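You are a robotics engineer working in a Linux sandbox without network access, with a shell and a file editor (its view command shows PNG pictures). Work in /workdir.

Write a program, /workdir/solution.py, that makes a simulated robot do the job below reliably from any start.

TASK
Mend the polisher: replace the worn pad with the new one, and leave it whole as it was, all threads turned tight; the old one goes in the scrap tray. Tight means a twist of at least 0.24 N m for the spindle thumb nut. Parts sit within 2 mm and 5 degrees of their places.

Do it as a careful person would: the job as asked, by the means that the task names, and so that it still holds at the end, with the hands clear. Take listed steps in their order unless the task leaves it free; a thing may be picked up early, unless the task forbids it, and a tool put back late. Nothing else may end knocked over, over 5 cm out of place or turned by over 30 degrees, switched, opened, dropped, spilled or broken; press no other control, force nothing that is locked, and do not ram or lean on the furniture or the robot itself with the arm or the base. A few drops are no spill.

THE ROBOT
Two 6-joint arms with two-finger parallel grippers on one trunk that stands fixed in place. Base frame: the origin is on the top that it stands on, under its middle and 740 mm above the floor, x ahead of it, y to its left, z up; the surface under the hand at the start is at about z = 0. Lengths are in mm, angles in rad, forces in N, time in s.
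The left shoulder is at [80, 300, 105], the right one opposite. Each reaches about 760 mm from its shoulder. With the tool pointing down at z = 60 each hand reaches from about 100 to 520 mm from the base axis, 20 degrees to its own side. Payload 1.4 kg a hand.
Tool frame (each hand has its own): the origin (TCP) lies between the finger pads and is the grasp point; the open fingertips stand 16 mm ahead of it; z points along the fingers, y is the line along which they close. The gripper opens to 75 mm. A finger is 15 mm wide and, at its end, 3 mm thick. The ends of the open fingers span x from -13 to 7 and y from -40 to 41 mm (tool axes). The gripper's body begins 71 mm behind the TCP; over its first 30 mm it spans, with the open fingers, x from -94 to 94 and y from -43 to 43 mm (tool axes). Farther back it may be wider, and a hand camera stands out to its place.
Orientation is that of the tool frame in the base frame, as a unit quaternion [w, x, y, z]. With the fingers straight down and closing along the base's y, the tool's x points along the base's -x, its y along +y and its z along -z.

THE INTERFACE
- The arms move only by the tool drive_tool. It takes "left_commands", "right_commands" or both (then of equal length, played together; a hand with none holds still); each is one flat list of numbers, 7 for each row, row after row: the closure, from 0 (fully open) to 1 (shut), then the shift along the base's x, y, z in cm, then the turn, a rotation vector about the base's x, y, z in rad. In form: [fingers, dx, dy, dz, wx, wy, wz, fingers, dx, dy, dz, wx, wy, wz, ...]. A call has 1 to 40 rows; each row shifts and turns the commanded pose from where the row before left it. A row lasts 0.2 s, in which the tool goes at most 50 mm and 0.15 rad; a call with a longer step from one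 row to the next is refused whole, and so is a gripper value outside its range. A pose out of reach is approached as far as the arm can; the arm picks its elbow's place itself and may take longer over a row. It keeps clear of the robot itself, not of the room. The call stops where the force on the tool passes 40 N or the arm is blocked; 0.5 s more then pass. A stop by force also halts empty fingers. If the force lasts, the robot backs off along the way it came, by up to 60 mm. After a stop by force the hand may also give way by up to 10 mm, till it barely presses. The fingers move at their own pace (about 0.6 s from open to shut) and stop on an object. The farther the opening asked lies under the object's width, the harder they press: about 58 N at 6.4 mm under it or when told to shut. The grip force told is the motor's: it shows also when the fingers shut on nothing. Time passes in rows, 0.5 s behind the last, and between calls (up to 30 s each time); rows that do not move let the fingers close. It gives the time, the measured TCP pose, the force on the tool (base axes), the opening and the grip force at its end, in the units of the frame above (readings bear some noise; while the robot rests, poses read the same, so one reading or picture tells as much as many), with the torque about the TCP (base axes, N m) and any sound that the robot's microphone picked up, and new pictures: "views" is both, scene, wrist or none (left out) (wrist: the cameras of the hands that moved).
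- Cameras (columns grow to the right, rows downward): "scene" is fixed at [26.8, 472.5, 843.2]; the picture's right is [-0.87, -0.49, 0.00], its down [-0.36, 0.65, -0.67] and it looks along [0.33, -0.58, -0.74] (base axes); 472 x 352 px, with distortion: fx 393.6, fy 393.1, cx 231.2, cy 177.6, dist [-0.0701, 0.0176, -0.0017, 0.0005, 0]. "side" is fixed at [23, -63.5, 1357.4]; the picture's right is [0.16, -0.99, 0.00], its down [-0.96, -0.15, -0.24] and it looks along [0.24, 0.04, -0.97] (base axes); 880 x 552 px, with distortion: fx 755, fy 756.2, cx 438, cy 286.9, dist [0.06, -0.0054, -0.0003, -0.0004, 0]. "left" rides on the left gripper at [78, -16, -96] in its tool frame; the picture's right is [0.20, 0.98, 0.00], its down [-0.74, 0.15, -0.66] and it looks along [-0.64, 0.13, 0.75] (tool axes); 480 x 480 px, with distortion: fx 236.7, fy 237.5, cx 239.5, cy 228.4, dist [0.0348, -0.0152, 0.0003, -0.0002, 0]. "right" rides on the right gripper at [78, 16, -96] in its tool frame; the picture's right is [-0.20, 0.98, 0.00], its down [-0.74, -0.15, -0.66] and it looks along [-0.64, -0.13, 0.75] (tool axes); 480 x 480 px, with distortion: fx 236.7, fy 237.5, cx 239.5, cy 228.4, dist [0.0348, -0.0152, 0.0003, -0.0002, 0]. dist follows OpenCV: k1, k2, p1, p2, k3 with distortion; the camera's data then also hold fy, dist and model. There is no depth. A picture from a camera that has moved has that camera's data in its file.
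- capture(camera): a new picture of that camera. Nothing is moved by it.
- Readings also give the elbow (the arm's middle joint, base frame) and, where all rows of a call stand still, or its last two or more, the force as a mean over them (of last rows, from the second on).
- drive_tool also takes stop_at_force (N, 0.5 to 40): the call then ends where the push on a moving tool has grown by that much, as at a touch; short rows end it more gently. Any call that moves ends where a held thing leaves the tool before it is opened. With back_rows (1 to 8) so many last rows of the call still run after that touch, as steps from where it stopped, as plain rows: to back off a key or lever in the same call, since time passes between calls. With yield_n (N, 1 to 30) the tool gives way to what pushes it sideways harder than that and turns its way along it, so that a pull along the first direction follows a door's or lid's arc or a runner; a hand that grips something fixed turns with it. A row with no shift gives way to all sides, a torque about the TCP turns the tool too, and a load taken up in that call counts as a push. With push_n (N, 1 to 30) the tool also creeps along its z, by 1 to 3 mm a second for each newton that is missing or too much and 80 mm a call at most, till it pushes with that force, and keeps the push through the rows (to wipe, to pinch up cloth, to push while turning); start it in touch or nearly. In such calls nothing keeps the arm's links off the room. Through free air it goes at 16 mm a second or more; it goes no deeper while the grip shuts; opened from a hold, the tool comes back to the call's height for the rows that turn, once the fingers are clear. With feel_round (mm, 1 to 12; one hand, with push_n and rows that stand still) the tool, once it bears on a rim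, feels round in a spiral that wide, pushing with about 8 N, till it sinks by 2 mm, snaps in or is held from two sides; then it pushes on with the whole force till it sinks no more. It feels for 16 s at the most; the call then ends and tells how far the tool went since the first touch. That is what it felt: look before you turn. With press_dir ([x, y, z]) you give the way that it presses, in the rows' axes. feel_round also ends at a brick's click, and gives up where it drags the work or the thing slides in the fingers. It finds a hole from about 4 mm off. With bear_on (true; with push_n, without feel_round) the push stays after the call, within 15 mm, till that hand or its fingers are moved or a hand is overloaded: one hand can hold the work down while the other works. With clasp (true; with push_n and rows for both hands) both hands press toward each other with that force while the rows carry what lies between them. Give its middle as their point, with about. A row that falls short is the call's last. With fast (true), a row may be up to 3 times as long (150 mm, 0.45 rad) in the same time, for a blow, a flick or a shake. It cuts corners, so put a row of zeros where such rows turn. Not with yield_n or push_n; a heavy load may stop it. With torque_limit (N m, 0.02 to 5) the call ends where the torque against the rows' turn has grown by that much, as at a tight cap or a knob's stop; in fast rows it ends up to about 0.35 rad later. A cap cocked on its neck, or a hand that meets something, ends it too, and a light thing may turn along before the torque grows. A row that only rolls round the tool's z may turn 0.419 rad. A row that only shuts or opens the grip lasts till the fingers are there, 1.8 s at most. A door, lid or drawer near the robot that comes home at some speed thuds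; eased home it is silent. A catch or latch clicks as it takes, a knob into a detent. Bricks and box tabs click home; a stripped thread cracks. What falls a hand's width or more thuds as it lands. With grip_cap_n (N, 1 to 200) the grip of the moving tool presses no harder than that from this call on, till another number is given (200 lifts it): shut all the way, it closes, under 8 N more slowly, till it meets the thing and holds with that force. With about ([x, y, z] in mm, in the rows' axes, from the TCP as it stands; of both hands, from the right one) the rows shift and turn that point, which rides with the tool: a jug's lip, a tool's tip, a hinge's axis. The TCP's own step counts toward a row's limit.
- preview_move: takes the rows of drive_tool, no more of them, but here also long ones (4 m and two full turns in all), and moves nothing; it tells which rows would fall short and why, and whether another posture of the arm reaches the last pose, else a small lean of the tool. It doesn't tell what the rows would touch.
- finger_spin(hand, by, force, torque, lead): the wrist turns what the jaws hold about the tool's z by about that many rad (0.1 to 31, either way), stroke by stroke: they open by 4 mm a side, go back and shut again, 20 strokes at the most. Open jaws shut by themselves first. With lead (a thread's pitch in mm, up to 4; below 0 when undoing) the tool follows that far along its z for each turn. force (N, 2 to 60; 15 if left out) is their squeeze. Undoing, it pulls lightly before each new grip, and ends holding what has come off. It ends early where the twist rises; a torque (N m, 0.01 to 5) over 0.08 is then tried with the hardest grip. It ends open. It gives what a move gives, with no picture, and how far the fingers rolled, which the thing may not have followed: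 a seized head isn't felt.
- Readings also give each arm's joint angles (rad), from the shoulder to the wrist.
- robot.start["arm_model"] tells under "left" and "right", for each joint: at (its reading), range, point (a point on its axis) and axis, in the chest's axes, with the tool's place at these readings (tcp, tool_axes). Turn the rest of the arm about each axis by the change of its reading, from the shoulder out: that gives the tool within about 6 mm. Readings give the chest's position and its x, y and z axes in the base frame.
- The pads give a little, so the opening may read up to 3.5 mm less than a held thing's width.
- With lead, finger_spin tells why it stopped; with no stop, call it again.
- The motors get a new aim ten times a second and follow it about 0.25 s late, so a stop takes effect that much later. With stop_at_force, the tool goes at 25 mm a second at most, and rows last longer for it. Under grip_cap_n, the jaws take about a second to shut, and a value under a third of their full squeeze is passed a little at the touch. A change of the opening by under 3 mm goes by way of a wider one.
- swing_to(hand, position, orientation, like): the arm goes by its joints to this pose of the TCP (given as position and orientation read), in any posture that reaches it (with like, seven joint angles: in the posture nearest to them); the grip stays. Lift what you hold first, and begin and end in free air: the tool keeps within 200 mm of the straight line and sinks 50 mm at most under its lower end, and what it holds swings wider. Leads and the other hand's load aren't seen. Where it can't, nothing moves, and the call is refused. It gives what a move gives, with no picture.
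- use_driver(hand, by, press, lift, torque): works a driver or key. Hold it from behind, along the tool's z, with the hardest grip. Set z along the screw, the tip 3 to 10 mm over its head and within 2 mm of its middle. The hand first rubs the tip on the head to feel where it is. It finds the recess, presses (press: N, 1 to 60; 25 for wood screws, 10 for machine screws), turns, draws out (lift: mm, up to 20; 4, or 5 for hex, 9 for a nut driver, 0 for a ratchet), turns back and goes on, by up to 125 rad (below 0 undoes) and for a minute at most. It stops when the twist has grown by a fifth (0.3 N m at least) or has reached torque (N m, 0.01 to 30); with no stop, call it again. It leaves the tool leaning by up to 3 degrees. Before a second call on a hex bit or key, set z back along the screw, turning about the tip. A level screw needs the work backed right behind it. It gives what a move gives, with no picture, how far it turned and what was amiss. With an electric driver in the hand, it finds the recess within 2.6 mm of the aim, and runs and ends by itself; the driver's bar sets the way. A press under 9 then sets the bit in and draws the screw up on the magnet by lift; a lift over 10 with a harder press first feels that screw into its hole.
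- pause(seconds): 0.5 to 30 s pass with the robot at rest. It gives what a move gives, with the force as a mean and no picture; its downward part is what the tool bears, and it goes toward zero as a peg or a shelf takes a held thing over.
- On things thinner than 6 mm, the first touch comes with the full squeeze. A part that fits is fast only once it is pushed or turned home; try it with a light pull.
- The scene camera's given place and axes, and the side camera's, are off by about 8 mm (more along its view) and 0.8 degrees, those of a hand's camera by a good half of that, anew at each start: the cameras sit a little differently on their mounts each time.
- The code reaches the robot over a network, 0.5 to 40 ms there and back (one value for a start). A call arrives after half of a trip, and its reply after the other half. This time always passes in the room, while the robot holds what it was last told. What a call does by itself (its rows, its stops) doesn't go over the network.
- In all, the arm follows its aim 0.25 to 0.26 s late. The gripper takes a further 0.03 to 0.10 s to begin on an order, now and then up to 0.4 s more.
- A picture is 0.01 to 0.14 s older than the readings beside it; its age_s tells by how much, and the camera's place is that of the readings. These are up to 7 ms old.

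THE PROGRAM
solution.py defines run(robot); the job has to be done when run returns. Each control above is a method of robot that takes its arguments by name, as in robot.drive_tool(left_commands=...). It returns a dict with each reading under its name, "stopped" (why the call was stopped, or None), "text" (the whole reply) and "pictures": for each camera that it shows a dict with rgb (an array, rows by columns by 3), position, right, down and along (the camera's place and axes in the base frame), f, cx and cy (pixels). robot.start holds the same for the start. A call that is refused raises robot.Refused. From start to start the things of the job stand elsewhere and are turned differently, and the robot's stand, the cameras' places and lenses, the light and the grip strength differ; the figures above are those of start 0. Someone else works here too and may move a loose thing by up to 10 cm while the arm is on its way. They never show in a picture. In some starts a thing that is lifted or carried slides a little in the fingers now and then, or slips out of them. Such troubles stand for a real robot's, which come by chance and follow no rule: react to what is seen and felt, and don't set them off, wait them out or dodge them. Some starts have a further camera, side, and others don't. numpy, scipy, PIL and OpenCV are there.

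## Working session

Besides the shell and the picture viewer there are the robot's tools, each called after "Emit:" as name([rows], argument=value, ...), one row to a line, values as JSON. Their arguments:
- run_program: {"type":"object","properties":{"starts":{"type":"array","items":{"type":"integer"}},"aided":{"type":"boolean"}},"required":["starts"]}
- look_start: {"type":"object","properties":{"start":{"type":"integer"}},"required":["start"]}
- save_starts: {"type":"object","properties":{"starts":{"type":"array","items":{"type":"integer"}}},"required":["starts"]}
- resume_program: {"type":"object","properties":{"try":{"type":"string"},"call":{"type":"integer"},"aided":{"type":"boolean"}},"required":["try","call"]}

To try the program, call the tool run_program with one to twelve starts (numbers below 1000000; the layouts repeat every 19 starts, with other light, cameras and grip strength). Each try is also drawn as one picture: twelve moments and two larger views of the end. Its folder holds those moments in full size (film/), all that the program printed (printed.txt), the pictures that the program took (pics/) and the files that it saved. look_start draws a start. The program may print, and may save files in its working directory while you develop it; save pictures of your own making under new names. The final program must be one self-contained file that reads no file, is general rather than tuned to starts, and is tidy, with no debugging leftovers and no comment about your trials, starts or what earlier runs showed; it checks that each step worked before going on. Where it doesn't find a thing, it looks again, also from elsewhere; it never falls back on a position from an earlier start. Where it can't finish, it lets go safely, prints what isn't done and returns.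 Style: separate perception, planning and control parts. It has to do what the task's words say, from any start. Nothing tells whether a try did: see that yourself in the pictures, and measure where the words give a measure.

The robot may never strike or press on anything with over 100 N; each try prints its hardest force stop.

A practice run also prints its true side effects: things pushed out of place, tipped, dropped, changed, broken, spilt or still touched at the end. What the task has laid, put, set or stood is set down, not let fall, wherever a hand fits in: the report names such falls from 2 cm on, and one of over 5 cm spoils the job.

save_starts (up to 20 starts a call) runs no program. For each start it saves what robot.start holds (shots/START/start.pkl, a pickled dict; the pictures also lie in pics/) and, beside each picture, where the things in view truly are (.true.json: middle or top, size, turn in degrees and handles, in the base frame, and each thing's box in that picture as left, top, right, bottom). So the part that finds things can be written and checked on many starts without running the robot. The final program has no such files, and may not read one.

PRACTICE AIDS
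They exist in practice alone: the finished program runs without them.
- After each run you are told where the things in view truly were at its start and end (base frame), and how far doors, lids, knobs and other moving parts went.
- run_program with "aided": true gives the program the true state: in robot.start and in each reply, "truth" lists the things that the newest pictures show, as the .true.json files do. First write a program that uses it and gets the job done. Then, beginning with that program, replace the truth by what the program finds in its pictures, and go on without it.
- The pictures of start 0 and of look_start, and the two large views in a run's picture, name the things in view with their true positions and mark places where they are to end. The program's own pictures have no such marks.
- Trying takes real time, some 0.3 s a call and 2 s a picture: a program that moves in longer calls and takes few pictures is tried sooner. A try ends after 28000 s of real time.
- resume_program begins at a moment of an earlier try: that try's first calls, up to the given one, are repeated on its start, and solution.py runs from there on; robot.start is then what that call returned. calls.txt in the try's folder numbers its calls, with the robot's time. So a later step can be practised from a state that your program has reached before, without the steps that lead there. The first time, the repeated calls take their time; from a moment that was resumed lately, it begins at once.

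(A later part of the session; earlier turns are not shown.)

```bash
cd /workdir; ls; ls dev src; wc -l src/*.py solution.py; cat dev/build.py; cat dev/drop.py
```

```text
data
dev
pics
runs
shots
solution.py
src
start0
dev:
b1.py
b3.py
b4.py
b5.py
b6.py
b7.py
b8.py
b9.py
bm.py
build.py
cal.pkl
drop.py
ds.py
ds2.py
e1.py
e2.py
e3.py
e4.py
e5.py
e6.py
e7.py
ed.py
kin.py
lay.py
lib0.py
lib1.py
mont.py
p1.py
pics.py
rp.py
sm.sh
spy.py
t1.py
t2.py
t3.py
t4.py
t5.py
t6.py
t7.py
t8.py
t9.py
tr.sh
u1.py
u2.py
u3.py
u4.py
vis0.py

src:
a_geometry.py
b_models.py
c_perception.py
d_tracker.py
e_planning.py
f_control.py
g_job.py
   141 src/a_geometry.py
    47 src/b_models.py
   399 src/c_perception.py
    86 src/d_tracker.py
   250 src/e_planning.py
   220 src/f_control.py
   577 src/g_job.py
  1835 solution.py
  3555 total
"""usage: build.py [dev-file ...]  -> solution.py = src/*.py (+ dev files appended)"""
import glob,sys
def source(): return ''.join(open(f).read() for f in sorted(glob.glob('/workdir/src/*.py')))
if __name__=='__main__':
    open('/workdir/solution.py','w').write(source()+''.join('\n\n'+open(f'/workdir/dev/{f}.py').read() for f in sys.argv[1:]))
# ---- dev only: let parts fall on the way, to practise the recovery
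_DROP=globals().get('_DROP',{'clamp flange':7})
_left=dict(_DROP); _rng=None
_swing=Arm.swing
def swing(s,target):
    global _rng
    if _rng is None: _rng=np.random.default_rng(int(s.robot.start['pictures']['scene']['rgb'].sum())%100000)
    if not (s.load and _left.get(s.load.name,0)>0): return _swing(s,target)
    part=s.load; B=Job.it.bench
    near=np.vstack([finger_points(s.width),carry(s.hold,part_points(part))])
    first,last=s.planner.joints(s.side,[s.aimed,target])
    rows=s.rows(s.planner.swing(s.side,first,last,near))
    if len(rows)<3: return _swing(s,target)
    to_spindle=length((target@s.hold)[:2,3]-B.on_axis(0)[:2])<10
    from_spindle=length(s.foot[:2]-B.on_axis(0)[:2])<15
    if not (to_spindle or from_spindle or part is WORN_PAD): return _swing(s,target)
    _left[part.name]-=1
    k=int(_rng.integers(0,len(rows))); s.aim=None
    if _rng.random()<0.7: k=max(0,len(rows)-int(_rng.integers(1,5))) if to_spindle else int(_rng.integers(1,3))
    op=1-min(75,2*part.radius+6)/75
    R=[[1.0 if i<k else op,*r[:3]/10,*r[3:]] for i,r in enumerate(np.array(rows))]+[[op,0,0,0,0,0,0]]
    s.reading=s.robot.drive_tool(**{s.side+'_commands':[float(v) for v in np.ravel(R)]}); s.tracker.note(s.reading)
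    s.robot.capture(camera='scene')
    if 'side' in s.robot.start['pictures']: s.robot.capture(camera='side')
    t=s.robot.truth; n=[x for x in t if part.name in x][0]; P=t['spindle polisher']
    loc=carry(inverse(upright(np.array(P['centre'])*FLAT,np.radians(P['yaw']))),t[n]['centre'])
    say(f"DROP {part.name} row {k}/{len(rows)} #{len(_LOG)-1} at",np.array(t[n]['centre']),'local',loc,'d',round(length(loc[:2])),'tilt',t[n]['tilt'])
    s.drive([np.zeros(6)],1.0)
Arm.swing=swing
```

```bash
cd /workdir; cat src/a_geometry.py src/b_models.py
```

```text
"""Replace the worn pad of a spindle polisher.

Perception fits outline models to the pictures, planning picks hands and hand
postures, control moves the arms, and the job strings the checked steps together.
Lengths are in mm, angles in rad; a pose is a 4 x 4 matrix.
"""
import itertools
from collections import namedtuple
from contextlib import suppress
from functools import cached_property, partial
from operator import itemgetter

import cv2
import numpy as np
from scipy.ndimage import gaussian_filter1d
from scipy.spatial.transform import Rotation

# =============================================================================
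# Geometry
# =============================================================================

UP = np.array([0.0, 0.0, 1.0])
FLAT = np.array([1.0, 1.0, 0.0])


def rotation(vector):
    return cv2.Rodrigues(np.array(vector, float))[0]


def rotation_vector(matrix):
    return Rotation.from_matrix(matrix).as_rotvec()


def pose(position=(0, 0, 0), axes=np.eye(3)):
    result = np.eye(4)
    result[:3, :3], result[:3, 3] = axes, position
    return result


def upright(position, yaw=0.0):
    return pose(position, rotation(UP * yaw))


def inverse(frame):
    return pose(-frame[:3, 3] @ frame[:3, :3], frame[:3, :3].T)


def raised(frame, height):
    return pose(frame[:3, 3] + UP * height, frame[:3, :3])


def carry(frame, points):
    return np.asarray(points, float) @ frame[:3, :3].T + frame[:3, 3]


def nudge(frame, step):
    """Shift a pose by step[:3] and turn it about its own origin by step[3:]."""
    return pose(frame[:3, 3] + step[:3], rotation(step[3:]) @ frame[:3, :3])


def step_between(first, second):
    return np.r_[second[:3, 3] - first[:3, 3], rotation_vector(second[:3, :3] @ first[:3, :3].T)]


def length(vectors):
    return np.linalg.norm(vectors, axis=-1)


def unit(vectors):
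    return vectors / np.maximum(length(vectors), 1e-9)[..., None]


def bearing(vector):
    return np.arctan2(vector[1], vector[0])


def spread(*sigmas):
    return np.diag(np.square(np.array(sigmas, float)))


def circle(count):
    angle = np.arange(count) * 2 * np.pi / count
    return np.c_[np.cos(angle), np.sin(angle), np.zeros(count)]


def grid(*axes):
    return np.stack(np.meshgrid(*axes, indexing="ij"), -1).reshape(-1, len(axes))


def around(reach, pitch):
    """Evenly spaced offsets from -reach to reach, zero among them."""
    return np.arange(-(reach // pitch), reach // pitch + 1) * pitch


class Chain:
    """Kinematics of one arm, for single sets of joint angles or whole batches."""

    def __init__(self, start, side):
        model = {key: np.array(value, float) for key, value in start["arm_model"][side].items()}
        chest = pose(start["chest position"], np.transpose(start["chest axes"]))
        self.live = length(model["axis"]) > 0.5
        self.home, self.limits = model["at"][self.live], model["range"][self.live]
        self.points = carry(chest, model["point"][self.live])
        self.axes = unit(model["axis"][self.live] @ chest[:3, :3].T)
        self.tool = chest @ pose(model["tcp"], Rotation.from_matrix(model["tool_axes"].T).as_matrix())
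        self.base = self.points[0] * FLAT

    def forward(self, angles):
        """The tool's pose and its Jacobian."""
        frame = np.broadcast_to(np.eye(4), angles.shape[:-1] + (4, 4))
        origins, axes = [], []
        for point, axis, angle in zip(self.points, self.axes, np.moveaxis(angles - self.home, -1, 0)):
            origins.append(frame[..., :3, :3] @ point + frame[..., :3, 3])
            axes.append(frame[..., :3, :3] @ axis)
            twist = np.zeros((4, 4))
            twist[:3, :3] = np.cross(np.eye(3), axis)
            twist[:3, 3] = -twist[:3, :3] @ point
            frame = frame @ (np.eye(4) + np.multiply.outer(np.sin(angle), twist)
                             + np.multiply.outer(1 - np.cos(angle), twist @ twist))
        frame = frame @ self.tool
        origins, axes = np.stack(origins, -2), np.stack(axes, -2)
        return frame, np.concatenate([np.cross(axes, frame[..., None, :3, 3] - origins), axes], -1).swapaxes(-1, -2)

    def backward(self, frames):
        """Joint angles for a batch of poses, whatever the limits; NaN where the arm is too short."""
        angles = np.tile(self.home, (len(frames), 1))
        angles[:, 0] += self.axes[0, 2] * (bearing((frames[:, :3, 3] - self.base).T) - bearing(self.points[3] - self.base))
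        roll = self.forward(angles)[0][:, :3, :3].swapaxes(1, 2) @ frames[:, :3, :3]
        angles[:, 5] += self.axes[5] @ self.tool[:3, 2] * bearing(roll[:, :2, 0].T)
        weights = np.array([1, 1, 1, 200, 200, 200.0])
        for _ in range(25):
            reached, jacobian = self.forward(angles)
            error = np.c_[frames[:, :3, 3] - reached[:, :3, 3],
                          rotation_vector(frames[:, :3, :3] @ reached[:, :3, :3].swapaxes(1, 2))] * weights
            if length(error).max() < 0.01:
                break
            jacobian = jacobian * weights[:, None]
            transposed = jacobian.swapaxes(1, 2)
            change = (transposed @ np.linalg.solve(jacobian @ transposed + 25 * np.eye(6), error[..., None]))[..., 0]
            angles = angles + change / np.maximum(1, np.abs(change).max(1, keepdims=True) / 0.4)
        return np.where(length(error)[:, None] < 0.5, angles, np.nan)


# =============================================================================
# Shapes and colours of the things
# =============================================================================

GREEN, WARM, DARK, ANY = range(4)  # what changes across an edge
Paint = namedtuple("Paint", "hue hue_range saturation value")
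Block = namedtuple("Block", "name half top paint")


class Part(namedtuple("Part", "name profile seat grip cue paint merit")):
    """A round part: (radius, height) corners from its foot up, the height of its foot on the spindle,
    how far above its foot the fingertips end when they hold it, its looks and the least merit of a sighting."""

    @property
    def radius(self):
        return max(radius for radius, _ in self.profile)

    @property
    def height(self):
        return self.profile[-1][1]

    def middle(self, frame):
        return carry(frame, UP * self.height / 2)


TABLE_PAINT = Paint(0, 180, (0, 0.22), (55, 400))
HOUSING = Block("polisher", (65, 65), 51.5, Paint(122, 28, (0.2, 1), (25, 400)))
TRAY = Block("scrap tray", (57.5, 57.5), 30, Paint(0, 16, (0.45, 1), (25, 400)))
NEIGHBOUR = Block("neighbouring appliance", (45, 45), 100, Paint(186, 20, (0.35, 1), (20, 400)))

PAD_PROFILE = ((22.7, 0), (26.1, 3.4), (26.1, 22.4), (23.5, 25))
NEW_PAD = Part("new pad", PAD_PROFILE, 68, 7, WARM, Paint(49, 12, (0.62, 1), (90, 400)), 0.35)
WORN_PAD = Part("worn pad", PAD_PROFILE, 68, 7, ANY, Paint(38, 18, (0.28, 0.85), (15, 150)), 0.3)
FLANGE = Part("clamp flange", ((17.9, 0), (17.9, 9)), 93, 1.8, ANY, Paint(0, 180, (0, 0.3), (30, 400)), 0.22)
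NUT = Part("thumb nut", ((15.25, 0), (15.25, 14)), 102, 3.5, DARK, Paint(0, 180, (0, 1), (0, 95)), 0.42)
OLD_STACK, NEW_STACK = (WORN_PAD, FLANGE, NUT), (NEW_PAD, FLANGE, NUT)

HOUSING_ROUND, COLLAR_RADIUS = 8.2, 34.0
SPINDLE_TIP, THREAD_TOP, THREAD_PITCH = 116.0, 109.0, 1.25
BORE_RADIUS, BOARD_TOP, TRAY_FLOOR = 5.0, 8.0, 4.0

FULL_OPENING = 75.0
FINGERTIP = np.array([1.0, 0.0, 18.2])
FINGER_END = np.array([(-7.7, 0, 18.2), (5.3, 0, 18.2)])  # they touch a little beyond their outline
FINGER = np.array([(-41.4, 1.2, -25), (-7.7, 0, 16), (5.3, 0, 16), (5.3, 2.8, 16), (5.5, 7.5, -11), (5.6, 20.3, -42)])
```

```bash
cd /workdir; cat src/c_perception.py src/d_tracker.py
```

```text
# =============================================================================
# Perception
# =============================================================================

Edges = namedtuple("Edges", "points tangents outwards cue sign")
Fit = namedtuple("Fit", "step information share")
merit_of = itemgetter(0)  # sightings are pairs of merit and place


class Picture:
    """A white-balanced picture with its lens, its camera's pose and a mask of what the gripper leaves open."""

    def __init__(self, data):
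        rgb = data["rgb"].astype(np.float32)
        sample = rgb[::4, ::4].reshape(-1, 3)
        top = sample.max(1)
        grey = sample[(top > np.median(top)) & (top < 250) & (sample.min(1) > 0.7 * top)]
        self.rgb = rgb * (160 / np.median(grey, 0)) if len(grey) > 100 else rgb
        self.focal = np.array([data["f"], data.get("fy", data["f"])])
        self.centre = np.array([data["cx"], data["cy"]])
        self.lens = np.array(data.get("dist", np.zeros(5)), float)
        axes = np.array([data["right"], data["down"], data["along"]]).T
        self.camera = pose(data["position"], Rotation.from_matrix(axes).as_matrix())
        self.open = np.pad(np.ones(np.subtract(rgb.shape[:2], 8), np.uint8), 4)

    @cached_property
    def smooth(self):
        return cv2.GaussianBlur(self.rgb, (0, 0), 0.8)

    @cached_property
    def cues(self):
        red, green, blue = cv2.split(self.rgb)
        return np.stack([green - (red + blue) / 2, red - blue, -self.rgb.max(2)], -1)

    @cached_property
    def grain(self):
        """The direction of edges as a doubled angle, fading where there is no edge."""
        smooth = cv2.GaussianBlur(np.log(self.rgb + 20), (0, 0), 1.5)
        down, right = np.gradient(smooth, axis=(0, 1))
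        return ((right + 1j * down) ** 2).sum(2) / ((right ** 2 + down ** 2).sum(2) + 6e-4)

    def painted(self, paint):
        hue, saturation, value = cv2.split(cv2.cvtColor(self.smooth, cv2.COLOR_RGB2HSV))
        return ((np.abs((hue - paint.hue + 180) % 360 - 180) <= paint.hue_range)
                & (saturation >= paint.saturation[0]) & (saturation <= paint.saturation[1])
                & (value >= paint.value[0]) & (value <= paint.value[1]))

    def project(self, points):
        """Pixels of points given in the camera's frame."""
        depth = np.maximum(points[..., 2], 0.3 * length(points))
        x, y = points[..., 0] / depth, points[..., 1] / depth
        k1, k2, p1, p2, k3 = self.lens
        r2 = x * x + y * y
        capped = np.minimum(r2, 2.5)
        gain = 1 + capped * (k1 + capped * (k2 + capped * k3))
        return np.stack([x * gain + 2 * p1 * x * y + p2 * (r2 + 2 * x * x),
                         y * gain + p1 * (r2 + 2 * y * y) + 2 * p2 * x * y], -1) * self.focal + self.centre

    def pixels(self, points):
        """Pixels of points given in the base frame."""
        return self.project(carry(inverse(self.camera), points))

    def read(self, layer, pixels):
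        at = np.clip(np.rint(pixels), 0, np.array(layer.shape[1::-1]) - 1).astype(int)
        return layer[at[..., 1], at[..., 0]]

    def without(self, covers):
        """The open mask less the given convex point sets (in the camera's frame)."""
        hidden = np.zeros_like(self.open)
        for cover in covers:
            cv2.fillConvexPoly(hidden, cv2.convexHull(np.rint(self.project(cover)).astype(np.int32)), 1)
        return self.open * (1 - cv2.dilate(hidden, np.ones((5, 5), np.uint8)))

    def visible(self, edges, frame, covers=()):
        return select(edges, self.read(self.without(covers), self.project(carry(frame, edges.points))) > 0)

    def trace(self, edges, frame):
        """Pixels of model edges and their outward normals in the picture."""
        points = carry(frame, edges.points)
        pixels = self.project(points)
        along = unit(self.project(points + 0.1 * edges.tangents @ frame[:3, :3].T) - pixels)
        normals = along[:, ::-1] * [1, -1]
        out = self.project(points + 0.1 * edges.outwards @ frame[:3, :3].T) - pixels
        return pixels, normals * np.where((normals * out).sum(1) < 0, -1, 1)[:, None]

    def search(self, edges, pixels, normals, reach):
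        """How far along each normal the real edge lies, and how plain it is."""
        steps = np.arange(-reach - 2, reach + 2.01, 0.5)
        across = np.array([-1.2, 0, 1.2])[:, None, None, None] * (normals[:, ::-1] * [1, -1])[:, None]
        where = (pixels[:, None] + steps[:, None] * normals[:, None] + across).astype(np.float32)
        colours = cv2.remap(self.rgb, where.reshape(-1, len(steps), 2), None, cv2.INTER_LINEAR,
                            borderMode=cv2.BORDER_REPLICATE).reshape(3, len(pixels), len(steps), 3).mean(0)
        colours = np.concatenate([colours, colours.max(2, keepdims=True)], 2)
        red, green, blue, top = np.moveaxis(-2 * gaussian_filter1d(colours, 1.5, axis=1, order=1), 2, 0)
        slopes = np.stack([green - (red + blue) / 2, red - blue, -top, np.sqrt((red ** 2 + green ** 2 + blue ** 2) / 3)])
        rows = np.arange(len(pixels))
        slope = slopes[edges.cue, rows] * edges.sign[:, None]
        peaks = (slope[:, 1:-1] >= slope[:, :-2]) & (slope[:, 1:-1] > slope[:, 2:]) & (np.abs(steps[1:-1]) <= reach)
        merit = peaks * slope[:, 1:-1] * np.exp(-0.5 * (steps[1:-1] / reach) ** 2)
        best = merit.argmax(1) + 1
        a, b, c = (slope[rows, best + k] for k in (-1, 0, 1))
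        offsets = steps[best] + 0.25 * (a - c) / np.minimum(a - 2 * b + c, -1e-6)
        found = merit.max(1) > 2.5
        return np.where(found, offsets, 0), found * np.minimum(b / 8, 1)


# ---- Outline models; `frame` is always the thing's pose in the camera's frame ----

def edges_of(points, tangents, outwards, cue, sign=1):
    ones = np.ones((len(points), 1))
    return Edges(points, tangents * ones, outwards * ones, np.full(len(points), cue), np.full(len(points), sign))


def join(groups):
    return Edges(*(np.concatenate(field) for field in zip(*groups)))


def select(edges, keep):
    return Edges(*(field[keep] for field in edges))


def eye_of(frame):
    return inverse(frame)[:3, 3]


def ring_edges(radius, z, cue, sign=1, count=48):
    out = circle(count)
    return edges_of(out * radius + UP * z, np.cross(UP, out), out, cue, sign)


def part_outline(part, eye, foot=0.0):
    """Silhouette of a round part whose foot is at the given height."""
    line = np.array([(0, 0), *part.profile, (0, part.height)], float) + [0, foot]
    faces = unit(np.diff(line, axis=0))[:, ::-1] * [1, -1]
    groups = []
    for k, (radius, z) in enumerate(line[1:-1]):
        ring = ring_edges(radius, z, part.cue)
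        lower, upper = (ring.outwards * face[0] + UP * face[1] for face in faces[k:k + 2])
        sight = eye - ring.points
        groups.append(select(ring._replace(outwards=lower + upper), (sight * lower).sum(1) * (sight * upper).sum(1) < 0))
    for low, high, face in zip(line[1:-2], line[2:-1], faces[1:-1]):
        cosine = (low @ face - eye[2] * face[1]) / (face[0] * length(eye[:2]) + 1e-9)
        if abs(cosine) < 1:
            share = np.linspace(0, 1, int(length(high - low) / 3) + 2)[1:-1, None]
            for side in (-1, 1):
                out = rotation(UP * (bearing(eye) + side * np.arccos(cosine)))[:, 0]
                a, b = out * low[0] + UP * low[1], out * high[0] + UP * high[1]
                groups.append(edges_of(a + share * (b - a), unit(b - a), out * face[0] + UP * face[1], part.cue))
    return join(groups)


def part_points(part, foot=0.0):
    return np.vstack([circle(24) * radius + UP * (z + foot) for radius, z in part.profile])


def housing_outline(eye):
    """The far edges of the housing's top and the near rim of its collar."""
    groups = []
    inner = HOUSING.half[0] - HOUSING_ROUND
    for out in circle(4):
        if eye @ out < HOUSING.half[0] - 3:
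            along = np.cross(UP, out)
            axis = out * inner + UP * (HOUSING.top - HOUSING_ROUND)
            sight = eye - axis - along * (eye @ along)
            sine = HOUSING_ROUND / length(sight)
            normal = unit(sight) * sine + np.cross(along, unit(sight)) * np.sqrt(1 - sine ** 2)
            points = axis + normal * HOUSING_ROUND + np.outer(np.linspace(-inner, inner, 24), along)
            groups.append(edges_of(points, along, normal, GREEN))
    collar = ring_edges(COLLAR_RADIUS, HOUSING.top, GREEN, -1, 64)
    return join(groups + [select(collar, collar.outwards @ unit(eye * FLAT) > -0.2)])


def finger_outline(width):
    groups = []
    for side in (-1, 1):
        corners = (FINGER + [0, width / 2, 0]) * [1, side, 1]
        outs = np.array([(-1, 0, 1), (0, -side, 0.5), (1, 0, 1), (0, side, 0), (0, side, 0)])
        for a, b, out, count in zip(corners, corners[1:], outs, (12, 8, 5, 12, 6)):
            groups.append(edges_of(a + np.outer(np.linspace(0.2, 0.8, count), b - a), unit(b - a), out, DARK))
    return join(groups)


def gripper_covers(width):
    """Convex pieces of the gripper that its own camera sees, in the tool's frame."""
    tip = np.vstack([FINGER[:5], (5.5, 0, -11)])
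    root = np.vstack([FINGER[[0, 4, 5]], (-75, 0, -58), (5.6, 0, -58), (5.6, 30, -58)])
    fingers = [(piece + [0, width / 2, 0]) * [1, side, 1] for side in (-1, 1) for piece in (tip, root)]
    return fingers + [grid([-100, 6], [-68, 68], [-58, -110])]


# ---- Fitting and finding ----

def fit_outline(picture, outline, place, prior, start, reaches):
    """Find the step with which outline(place(step)) lies on the picture's edges; prior is its covariance."""
    step, stiffness = np.array(start, float), np.linalg.inv(prior)
    probes = np.diag([1e-2] * 3 + [1e-4] * 3)
    for reach in reaches:
        frame = place(step)
        edges = outline(frame)
        if len(edges.points) < 12:
            return Fit(np.zeros(6), np.zeros((6, 6)), 0.0)
        pixels, normals = picture.trace(edges, frame)
        offsets, strength = picture.search(edges, pixels, normals, reach)
        slopes = np.stack([((picture.project(carry(place(step + probe), edges.points)) - pixels) * normals).sum(1)
                           / probe.sum() for probe in probes], 1)
        change, scale = np.zeros(6), max(0.4, reach / 6)
        for k in range(8):
            misses = offsets - slopes @ change
            weights = strength / (1 + (misses / (scale * max(1, 4 - k))) ** 2) / (2 * scale) ** 2
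            information = slopes.T @ (slopes * weights[:, None])
            change = np.linalg.solve(information + stiffness, slopes.T @ (weights * offsets) - stiffness @ step)
        step = step + change
    return Fit(step, information, np.mean((np.abs(misses) < 0.9) & (strength > 0)))


def shift_scores(picture, edges, frame, shifts):
    """How well the edges match the picture when shifted by each of the given numbers of pixels."""
    pixels, normals = picture.trace(edges, frame)
    inside, outside = (picture.read(picture.cues, pixels + side * 2.5 * normals + shifts[:, None]) for side in (-1, 1))
    contrast = (inside - outside)[:, np.arange(len(pixels)), edges.cue] * edges.sign
    return np.clip(contrast / 25, -1, 1).mean(1)


def fit_mount(pictures, widths, stated):
    """The camera's true pose in the tool's frame, from the outline of the fingers in its pictures."""
    outlines = [finger_outline(width) for width in widths]
    shifts = grid(around(27, 1.5), around(27, 1.5))
    depths = around(15, 3)
    scores = [sum(shift_scores(picture, edges, inverse(stated @ pose(UP * depth)), shifts)
                  for picture, edges in zip(pictures, outlines)) for depth in depths]
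    row, column = np.unravel_index(np.argmax(scores), np.shape(scores))
    aside = -shifts[column] * carry(inverse(stated), FINGERTIP)[2] / pictures[0].focal
    start = np.r_[stated[:3, :3] @ np.r_[aside, depths[row]], 0, 0, 0]
    prior = spread(5, 5, 5, 0.008, 0.008, 0.008)
    fits = [fit_outline(picture, lambda frame, edges=edges: edges, lambda step: inverse(nudge(stated, step)),
                        prior, start, (5, 3, 2, 2)) for picture, edges in zip(pictures, outlines)]
    steps = [fit.step for fit in fits if fit.share >= max(other.share for other in fits) - 0.08]
    return nudge(stated, np.mean(steps, 0))


def block_scores(picture, paint, block, places):
    """How well a box's silhouette bounds the painted pixels, for rows of x, y, yaw."""
    turns = places[:, 2:] + np.arange(4) * np.pi / 2
    out = np.stack([np.cos(turns), np.sin(turns), 0 * turns], -1)
    half = np.tile(block.half, 2)
    middles = (places * FLAT)[:, None] + out * half[:, None]
    far = ((picture.camera[:3, 3] - middles) * out).sum(-1) < 0
    along = np.cross(UP, out) * np.roll(half, 1)[:, None]
    points = (middles + UP * block.top * far[..., None]) + np.multiply.outer(np.linspace(-0.8, 0.8, 7), along)
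    score = 0
    for gap in (3, 9):
        inner, outer = picture.pixels(points - gap * out), picture.pixels(points + gap * out)
        seen = picture.read(picture.open, inner) * picture.read(picture.open, outer)
        score = score + ((picture.read(paint, inner) * 1.0 - picture.read(paint, outer)) * seen).mean((0, 2)) / 2
    return score


def find_blocks(picture, block):
    """Candidates (score, [x, y, yaw]) for a box that stands on the table."""
    paint = picture.painted(block.paint)
    xs, ys = np.arange(30, 620, 4.0), np.arange(-520, 460, 4.0)
    cells = grid(xs, ys, [block.top / 2])
    pixels = picture.pixels(cells)
    plan = (picture.read(paint, pixels) * picture.read(picture.open, pixels)).reshape(len(xs), len(ys))
    count, labels = cv2.connectedComponents(cv2.morphologyEx(plan, cv2.MORPH_OPEN, np.ones((3, 3), np.uint8)))
    found = []
    for label in range(1, count):
        blob = cells[labels.ravel() == label]
        if len(blob) * 16 > 0.8 * np.prod(block.half):
            place = blob.mean(0) * FLAT
            for reach, pitch, turn, notch in ((48, 6, 1.5, 0.2), (6, 2, 0.16, 0.04)):
                places = place + grid(around(reach, pitch), around(reach, pitch), around(turn, notch))
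                scores = block_scores(picture, paint, block, places)
                place = places[scores.argmax()]
            found.append((scores.max(), place))
    return found


def best_block(block, pictures):
    """A box's place in the picture that shows it best, or None; drawings of it on the shelf lie farther off."""
    found = [min([box for box in find_blocks(picture, block) if box[0] > 0.25], key=lambda box: box[1][0], default=(0, None))
             for picture in pictures]
    return max(found, key=merit_of, default=(0, None))[1]


def align_camera(picture, polisher):
    """Shift a fixed camera so that it sees the polisher at the given place."""
    gaps = [(polisher - place) * FLAT for _, place in find_blocks(picture, HOUSING)]
    picture.camera[:3, 3] += min([gap for gap in gaps if length(gap) < 60], key=length, default=0)


def ring_pixels(picture, feet, radius, z):
    return picture.pixels(feet[:, None] + circle(10) * radius + UP * z)


def rim_scores(picture, part, feet, axes=np.eye(3)):
    """How well edges run along the part's lower and upper rim, point by point, and where its side is in view."""
    scores = []
    for radius, z in part.profile[len(part.profile) // 2 - 1:][:2]:
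        pixels = picture.pixels(feet[:, None] + (circle(20) * radius + UP * z) @ axes.T)
        tangent = unit(np.roll(pixels, 1, 1) - np.roll(pixels, -1, 1)) @ [1, 1j]
        along = -(picture.read(picture.grain, pixels) * np.conj(tangent) ** 2).real
        scores.append(along * picture.read(picture.open, pixels))
    return *scores, (picture.camera[:3, 3] - feet) @ axes @ circle(20).T >= part.radius


def part_scores(picture, part, feet):
    """How much the picture looks like the part standing with its foot at each of the given points."""
    lower, upper, side_seen = rim_scores(picture, part, feet)
    scores = np.where(side_seen & (part is not FLANGE), lower, upper).mean(1)
    face = ring_pixels(picture, feet, 0.6 * part.radius, part.height)
    if part in (FLANGE, NUT) and feet[:, 2].max() < NEW_PAD.seat:
        scores = grey_part_scores(picture, part, feet, scores)
    return scores * picture.read(picture.painted(part.paint), face).mean(1)


def grey_part_scores(picture, part, feet, outline_scores):
    """The nut is far darker than what it lies on; the flange is bluer, and has a dark bore and a faint outline."""
    bore, face, beside = (picture.read(picture.smooth, ring_pixels(picture, feet, radius, z)) + 10 for radius, z
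                          in ((2, part.height), (0.6 * part.radius, part.height), (part.radius + 12, 0)))
    shade = np.median(face.max(2), 1) / np.percentile(beside.max(2), 60, axis=1)
    if part is NUT:
        return outline_scores * np.interp(shade, (0.55, 0.7), (1, 0))
    blue = np.median(face[..., 2] / face[..., 0], 1) / np.median(beside[..., 2] / beside[..., 0], 1)
    return ((0.4 + 0.6 * outline_scores) * np.interp(shade, (0.45, 0.6), (0, 1)) * np.interp(blue, (1, 1.035), (0.55, 1))
            * np.interp(face.max(2).min(1) / bore.max(2).mean(1), (1, 1.35), (0, 1)))


def fit_part(picture, part, frame, prior, reaches):
    """Fit a round part near the pose `frame` (in the base frame); the step is in the part's own axes.

    A flange that lies on something shows only its face plainly.
    """
    def outline(seen):
        groups = [part_outline(part, eye_of(seen)), ring_edges(BORE_RADIUS, part.height, ANY, count=10)]
        if part is FLANGE and frame[2, 3] < SPINDLE_TIP - 10 and frame[2, 2] > 0.9:
            groups = [ring_edges(part.radius, part.height, ANY), ring_edges(BORE_RADIUS, part.height, DARK, count=24)]
        elif part is FLANGE:
            rim = ring_edges(part.radius - 0.5, part.height, ANY)
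            groups.append(select(rim, rim.outwards @ unit(eye_of(seen) * FLAT) > 0.5))
        return picture.visible(join(groups), seen)

    seen = inverse(picture.camera) @ frame
    fit = fit_outline(picture, outline, lambda step: seen @ nudge(np.eye(4), step), prior, np.zeros(6), reaches)
    return frame @ nudge(np.eye(4), fit.step), fit.share


def find_part(picture, part, feet, aside, upward):
    """Merit and foot of the part if it stands within about `aside` and `upward` of one of the given points."""
    feet = feet[picture.read(picture.open, picture.pixels(feet + UP * part.height)) > 0]
    scores = part_scores(picture, part, feet) if len(feet) else np.zeros(1)
    best = (0.0, None)
    for _ in range(3):
        if scores.max() < 0.35:
            break
        foot, score = feet[scores.argmax()], scores.max()
        frame, share = fit_part(picture, part, pose(foot), spread(aside, aside, upward, 0.015, 0.015, 0.001), (4, 3, 2, 2))
        best = max(best, (score * share, frame[:3, 3]), key=merit_of)
        scores[length(feet - foot) < part.radius] = 0
    return best


def find_leaning(picture, part, supports):
    """Merit and pose of the part if it leans or stands on its edge over one of the given points."""
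    candidates = []
    for tilt, heading in grid([1.05, np.pi / 2], np.arange(24) * np.pi / 12):
        axes = rotation(UP * heading) @ rotation([0, tilt, 0])
        feet = supports + UP * part.radius * np.sin(tilt) - FLAT * axes[:, 2] * part.height / 2
        facing = unit(picture.camera[:3, 3] - feet) @ axes[:, 2] > 0.2
        feet = feet[facing & (picture.read(picture.open, picture.pixels(feet)) > 0)]
        if len(feet):
            lower, upper, side_seen = rim_scores(picture, part, feet, axes)
            scores = (upper + lower * side_seen).sum(1) / (1 + side_seen).sum(1)
            candidates.append((scores.max(), pose(feet[scores.argmax()], axes)))
    best = (0.0, None)
    for score, frame in sorted(candidates, key=merit_of)[-6:]:
        frame, share = fit_part(picture, part, frame, spread(3, 3, 3, 0.2, 0.2, 0.001), (4, 3, 2, 2))
        best = max(best, (score * share, frame), key=merit_of)
    return best


def agreed_pose(part, sightings):
    """The pose that two of the sightings (merit, pose) agree on, or None."""
    best = (0.8, None)
    for (merit, frame), (other_merit, other) in itertools.permutations(sightings, 2):
        if merit >= other_merit > 0.3 and abs(frame[:3, 2] @ other[:3, 2]) > 0.95:
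            if length(part.middle(frame) - part.middle(other)) < 10:
                best = max(best, (merit + other_merit, frame), key=merit_of)
    return best[1]


def looks_bare(picture, spots, radius):
    """Whether the table is seen, with nothing on it, all around each spot."""
    offsets = grid(around(radius, 5), around(radius, 5), [0])
    pixels = picture.pixels(spots[:, None] + offsets[length(offsets) <= radius])
    plain = picture.painted(TABLE_PAINT) & (np.abs(picture.grain) < 0.75) & (picture.open > 0)
    return picture.read(plain, pixels).mean(1) > 0.98


class Tracker:
    """Kalman filter for the polisher's place and for how far the joints truly are from their readings.

    The state holds x, y and yaw of the polisher, then for each arm six lasting and six passing joint offsets.
    """

    LASTING = np.radians([1.2, 1.2, 1.2, 3.0, 3.0, 3.0])
    PASSING = np.radians([0.15, 0.12, 0.12, 0.2, 0.2, 0.2])
    SLOTS = {"left": np.arange(3, 15), "right": np.arange(15, 27)}

    def __init__(self, start):
        self.chains = {side: Chain(start, side) for side in self.SLOTS}
        self.state = np.zeros(27)
        self.covariance = spread(0, 0, 0, *np.tile(np.r_[self.LASTING, self.PASSING], 2))
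        self.angles, self.read, self.mounts = {}, {}, {}
        self.note(start)
        for side in self.SLOTS:
            self.mounts[side] = inverse(self.read[side]) @ Picture(start["pictures"][side]).camera

    def note(self, reading):
        """Take in new readings; what was known of the passing offsets fades as an arm moves."""
        for side, slots in self.SLOTS.items():
            angles = np.array(reading[f"{side}_joint angles"])[self.chains[side].live]
            travel = length(angles - self.angles.get(side, angles))
            kept, fade = np.exp(-travel / 0.4), np.ones(27)
            fade[slots[6:]] = kept
            self.state *= fade
            self.covariance *= np.outer(fade, fade)
            self.covariance[slots, slots] += self.PASSING[np.arange(12) % 6] ** 2 * np.repeat([0.3 * travel, 1 - kept ** 2], 6)
            turn = Rotation.from_quat(np.roll(reading[f"{side}_orientation"], -1))
            self.angles[side], self.read[side] = angles, pose(reading[f"{side}_position"], turn.as_matrix())

    def guess_polisher(self, place):
        self.state[:3] = place
        self.covariance[:3], self.covariance[:, :3] = 0, 0
        self.covariance[:3, :3] = spread(40, 40, 0.2)

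    def offsets(self, side, change=0):
        """True less read joint angles."""
        return (self.state + change)[self.SLOTS[side]].reshape(2, 6).sum(0)

    def polisher(self, change=0):
        place = (self.state + change)[:3]
        return upright(place * FLAT, place[2])

    def tool(self, side, change=0):
        """The true pose of a tool."""
        angles = self.angles[side]
        read, true = self.chains[side].forward(np.array([angles, angles + self.offsets(side, change)]))[0]
        return true @ inverse(read) @ self.read[side]

    def observe(self, picture, side, covers):
        """Refine the state by a hand camera's picture of the housing; covers are in the polisher's frame."""
        tool, jacobian = self.chains[side].forward(self.angles[side] + self.offsets(side))
        slope = np.zeros((6, 27))
        slope[:, self.SLOTS[side]] = np.tile(jacobian, 2)
        slope[0, 0] = slope[1, 1] = -1
        slope[:, 2] = -np.r_[np.cross(UP, tool[:3, 3] - self.polisher()[:3, 3]), UP]
        prior = slope @ self.covariance @ slope.T + spread(0.15, 0.15, 0.15, 0.001, 0.001, 0.001)
        gain = self.covariance @ slope.T @ np.linalg.inv(prior)

        def place(step):
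            return inverse(self.tool(side, gain @ step) @ self.mounts[side]) @ self.polisher(gain @ step)

        def outline(frame):
            return picture.visible(housing_outline(eye_of(frame)), frame, [carry(frame, cover) for cover in covers])

        def starts():
            if np.trace(prior[:3, :3]) < 10 ** 2:
                yield np.zeros(6), (9, 6, 4, 3, 2, 2)
            for _, seen in sorted(find_blocks(picture, HOUSING), key=lambda found: length((found[1] - self.state[:3])[:2])):
                apart = seen - self.state[:3]
                apart[2] = (apart[2] + np.pi / 4) % (np.pi / 2) - np.pi / 4
                yield slope[:, :3] @ apart, (14, 12, 9, 6, 4, 3, 2, 2)

        for start, reaches in starts():
            fit = fit_outline(picture, outline, place, prior, start, reaches)
            if fit.share > 0.75 and fit.step @ np.linalg.solve(prior, fit.step) < 150:
                posterior = np.linalg.inv(np.linalg.inv(prior) + fit.information / 2)
                self.state = self.state + gain @ fit.step
                self.covariance = self.covariance - gain @ (prior - posterior) @ gain.T
                picture.camera = self.tool(side) @ self.mounts[side]
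                return True
        return False
```

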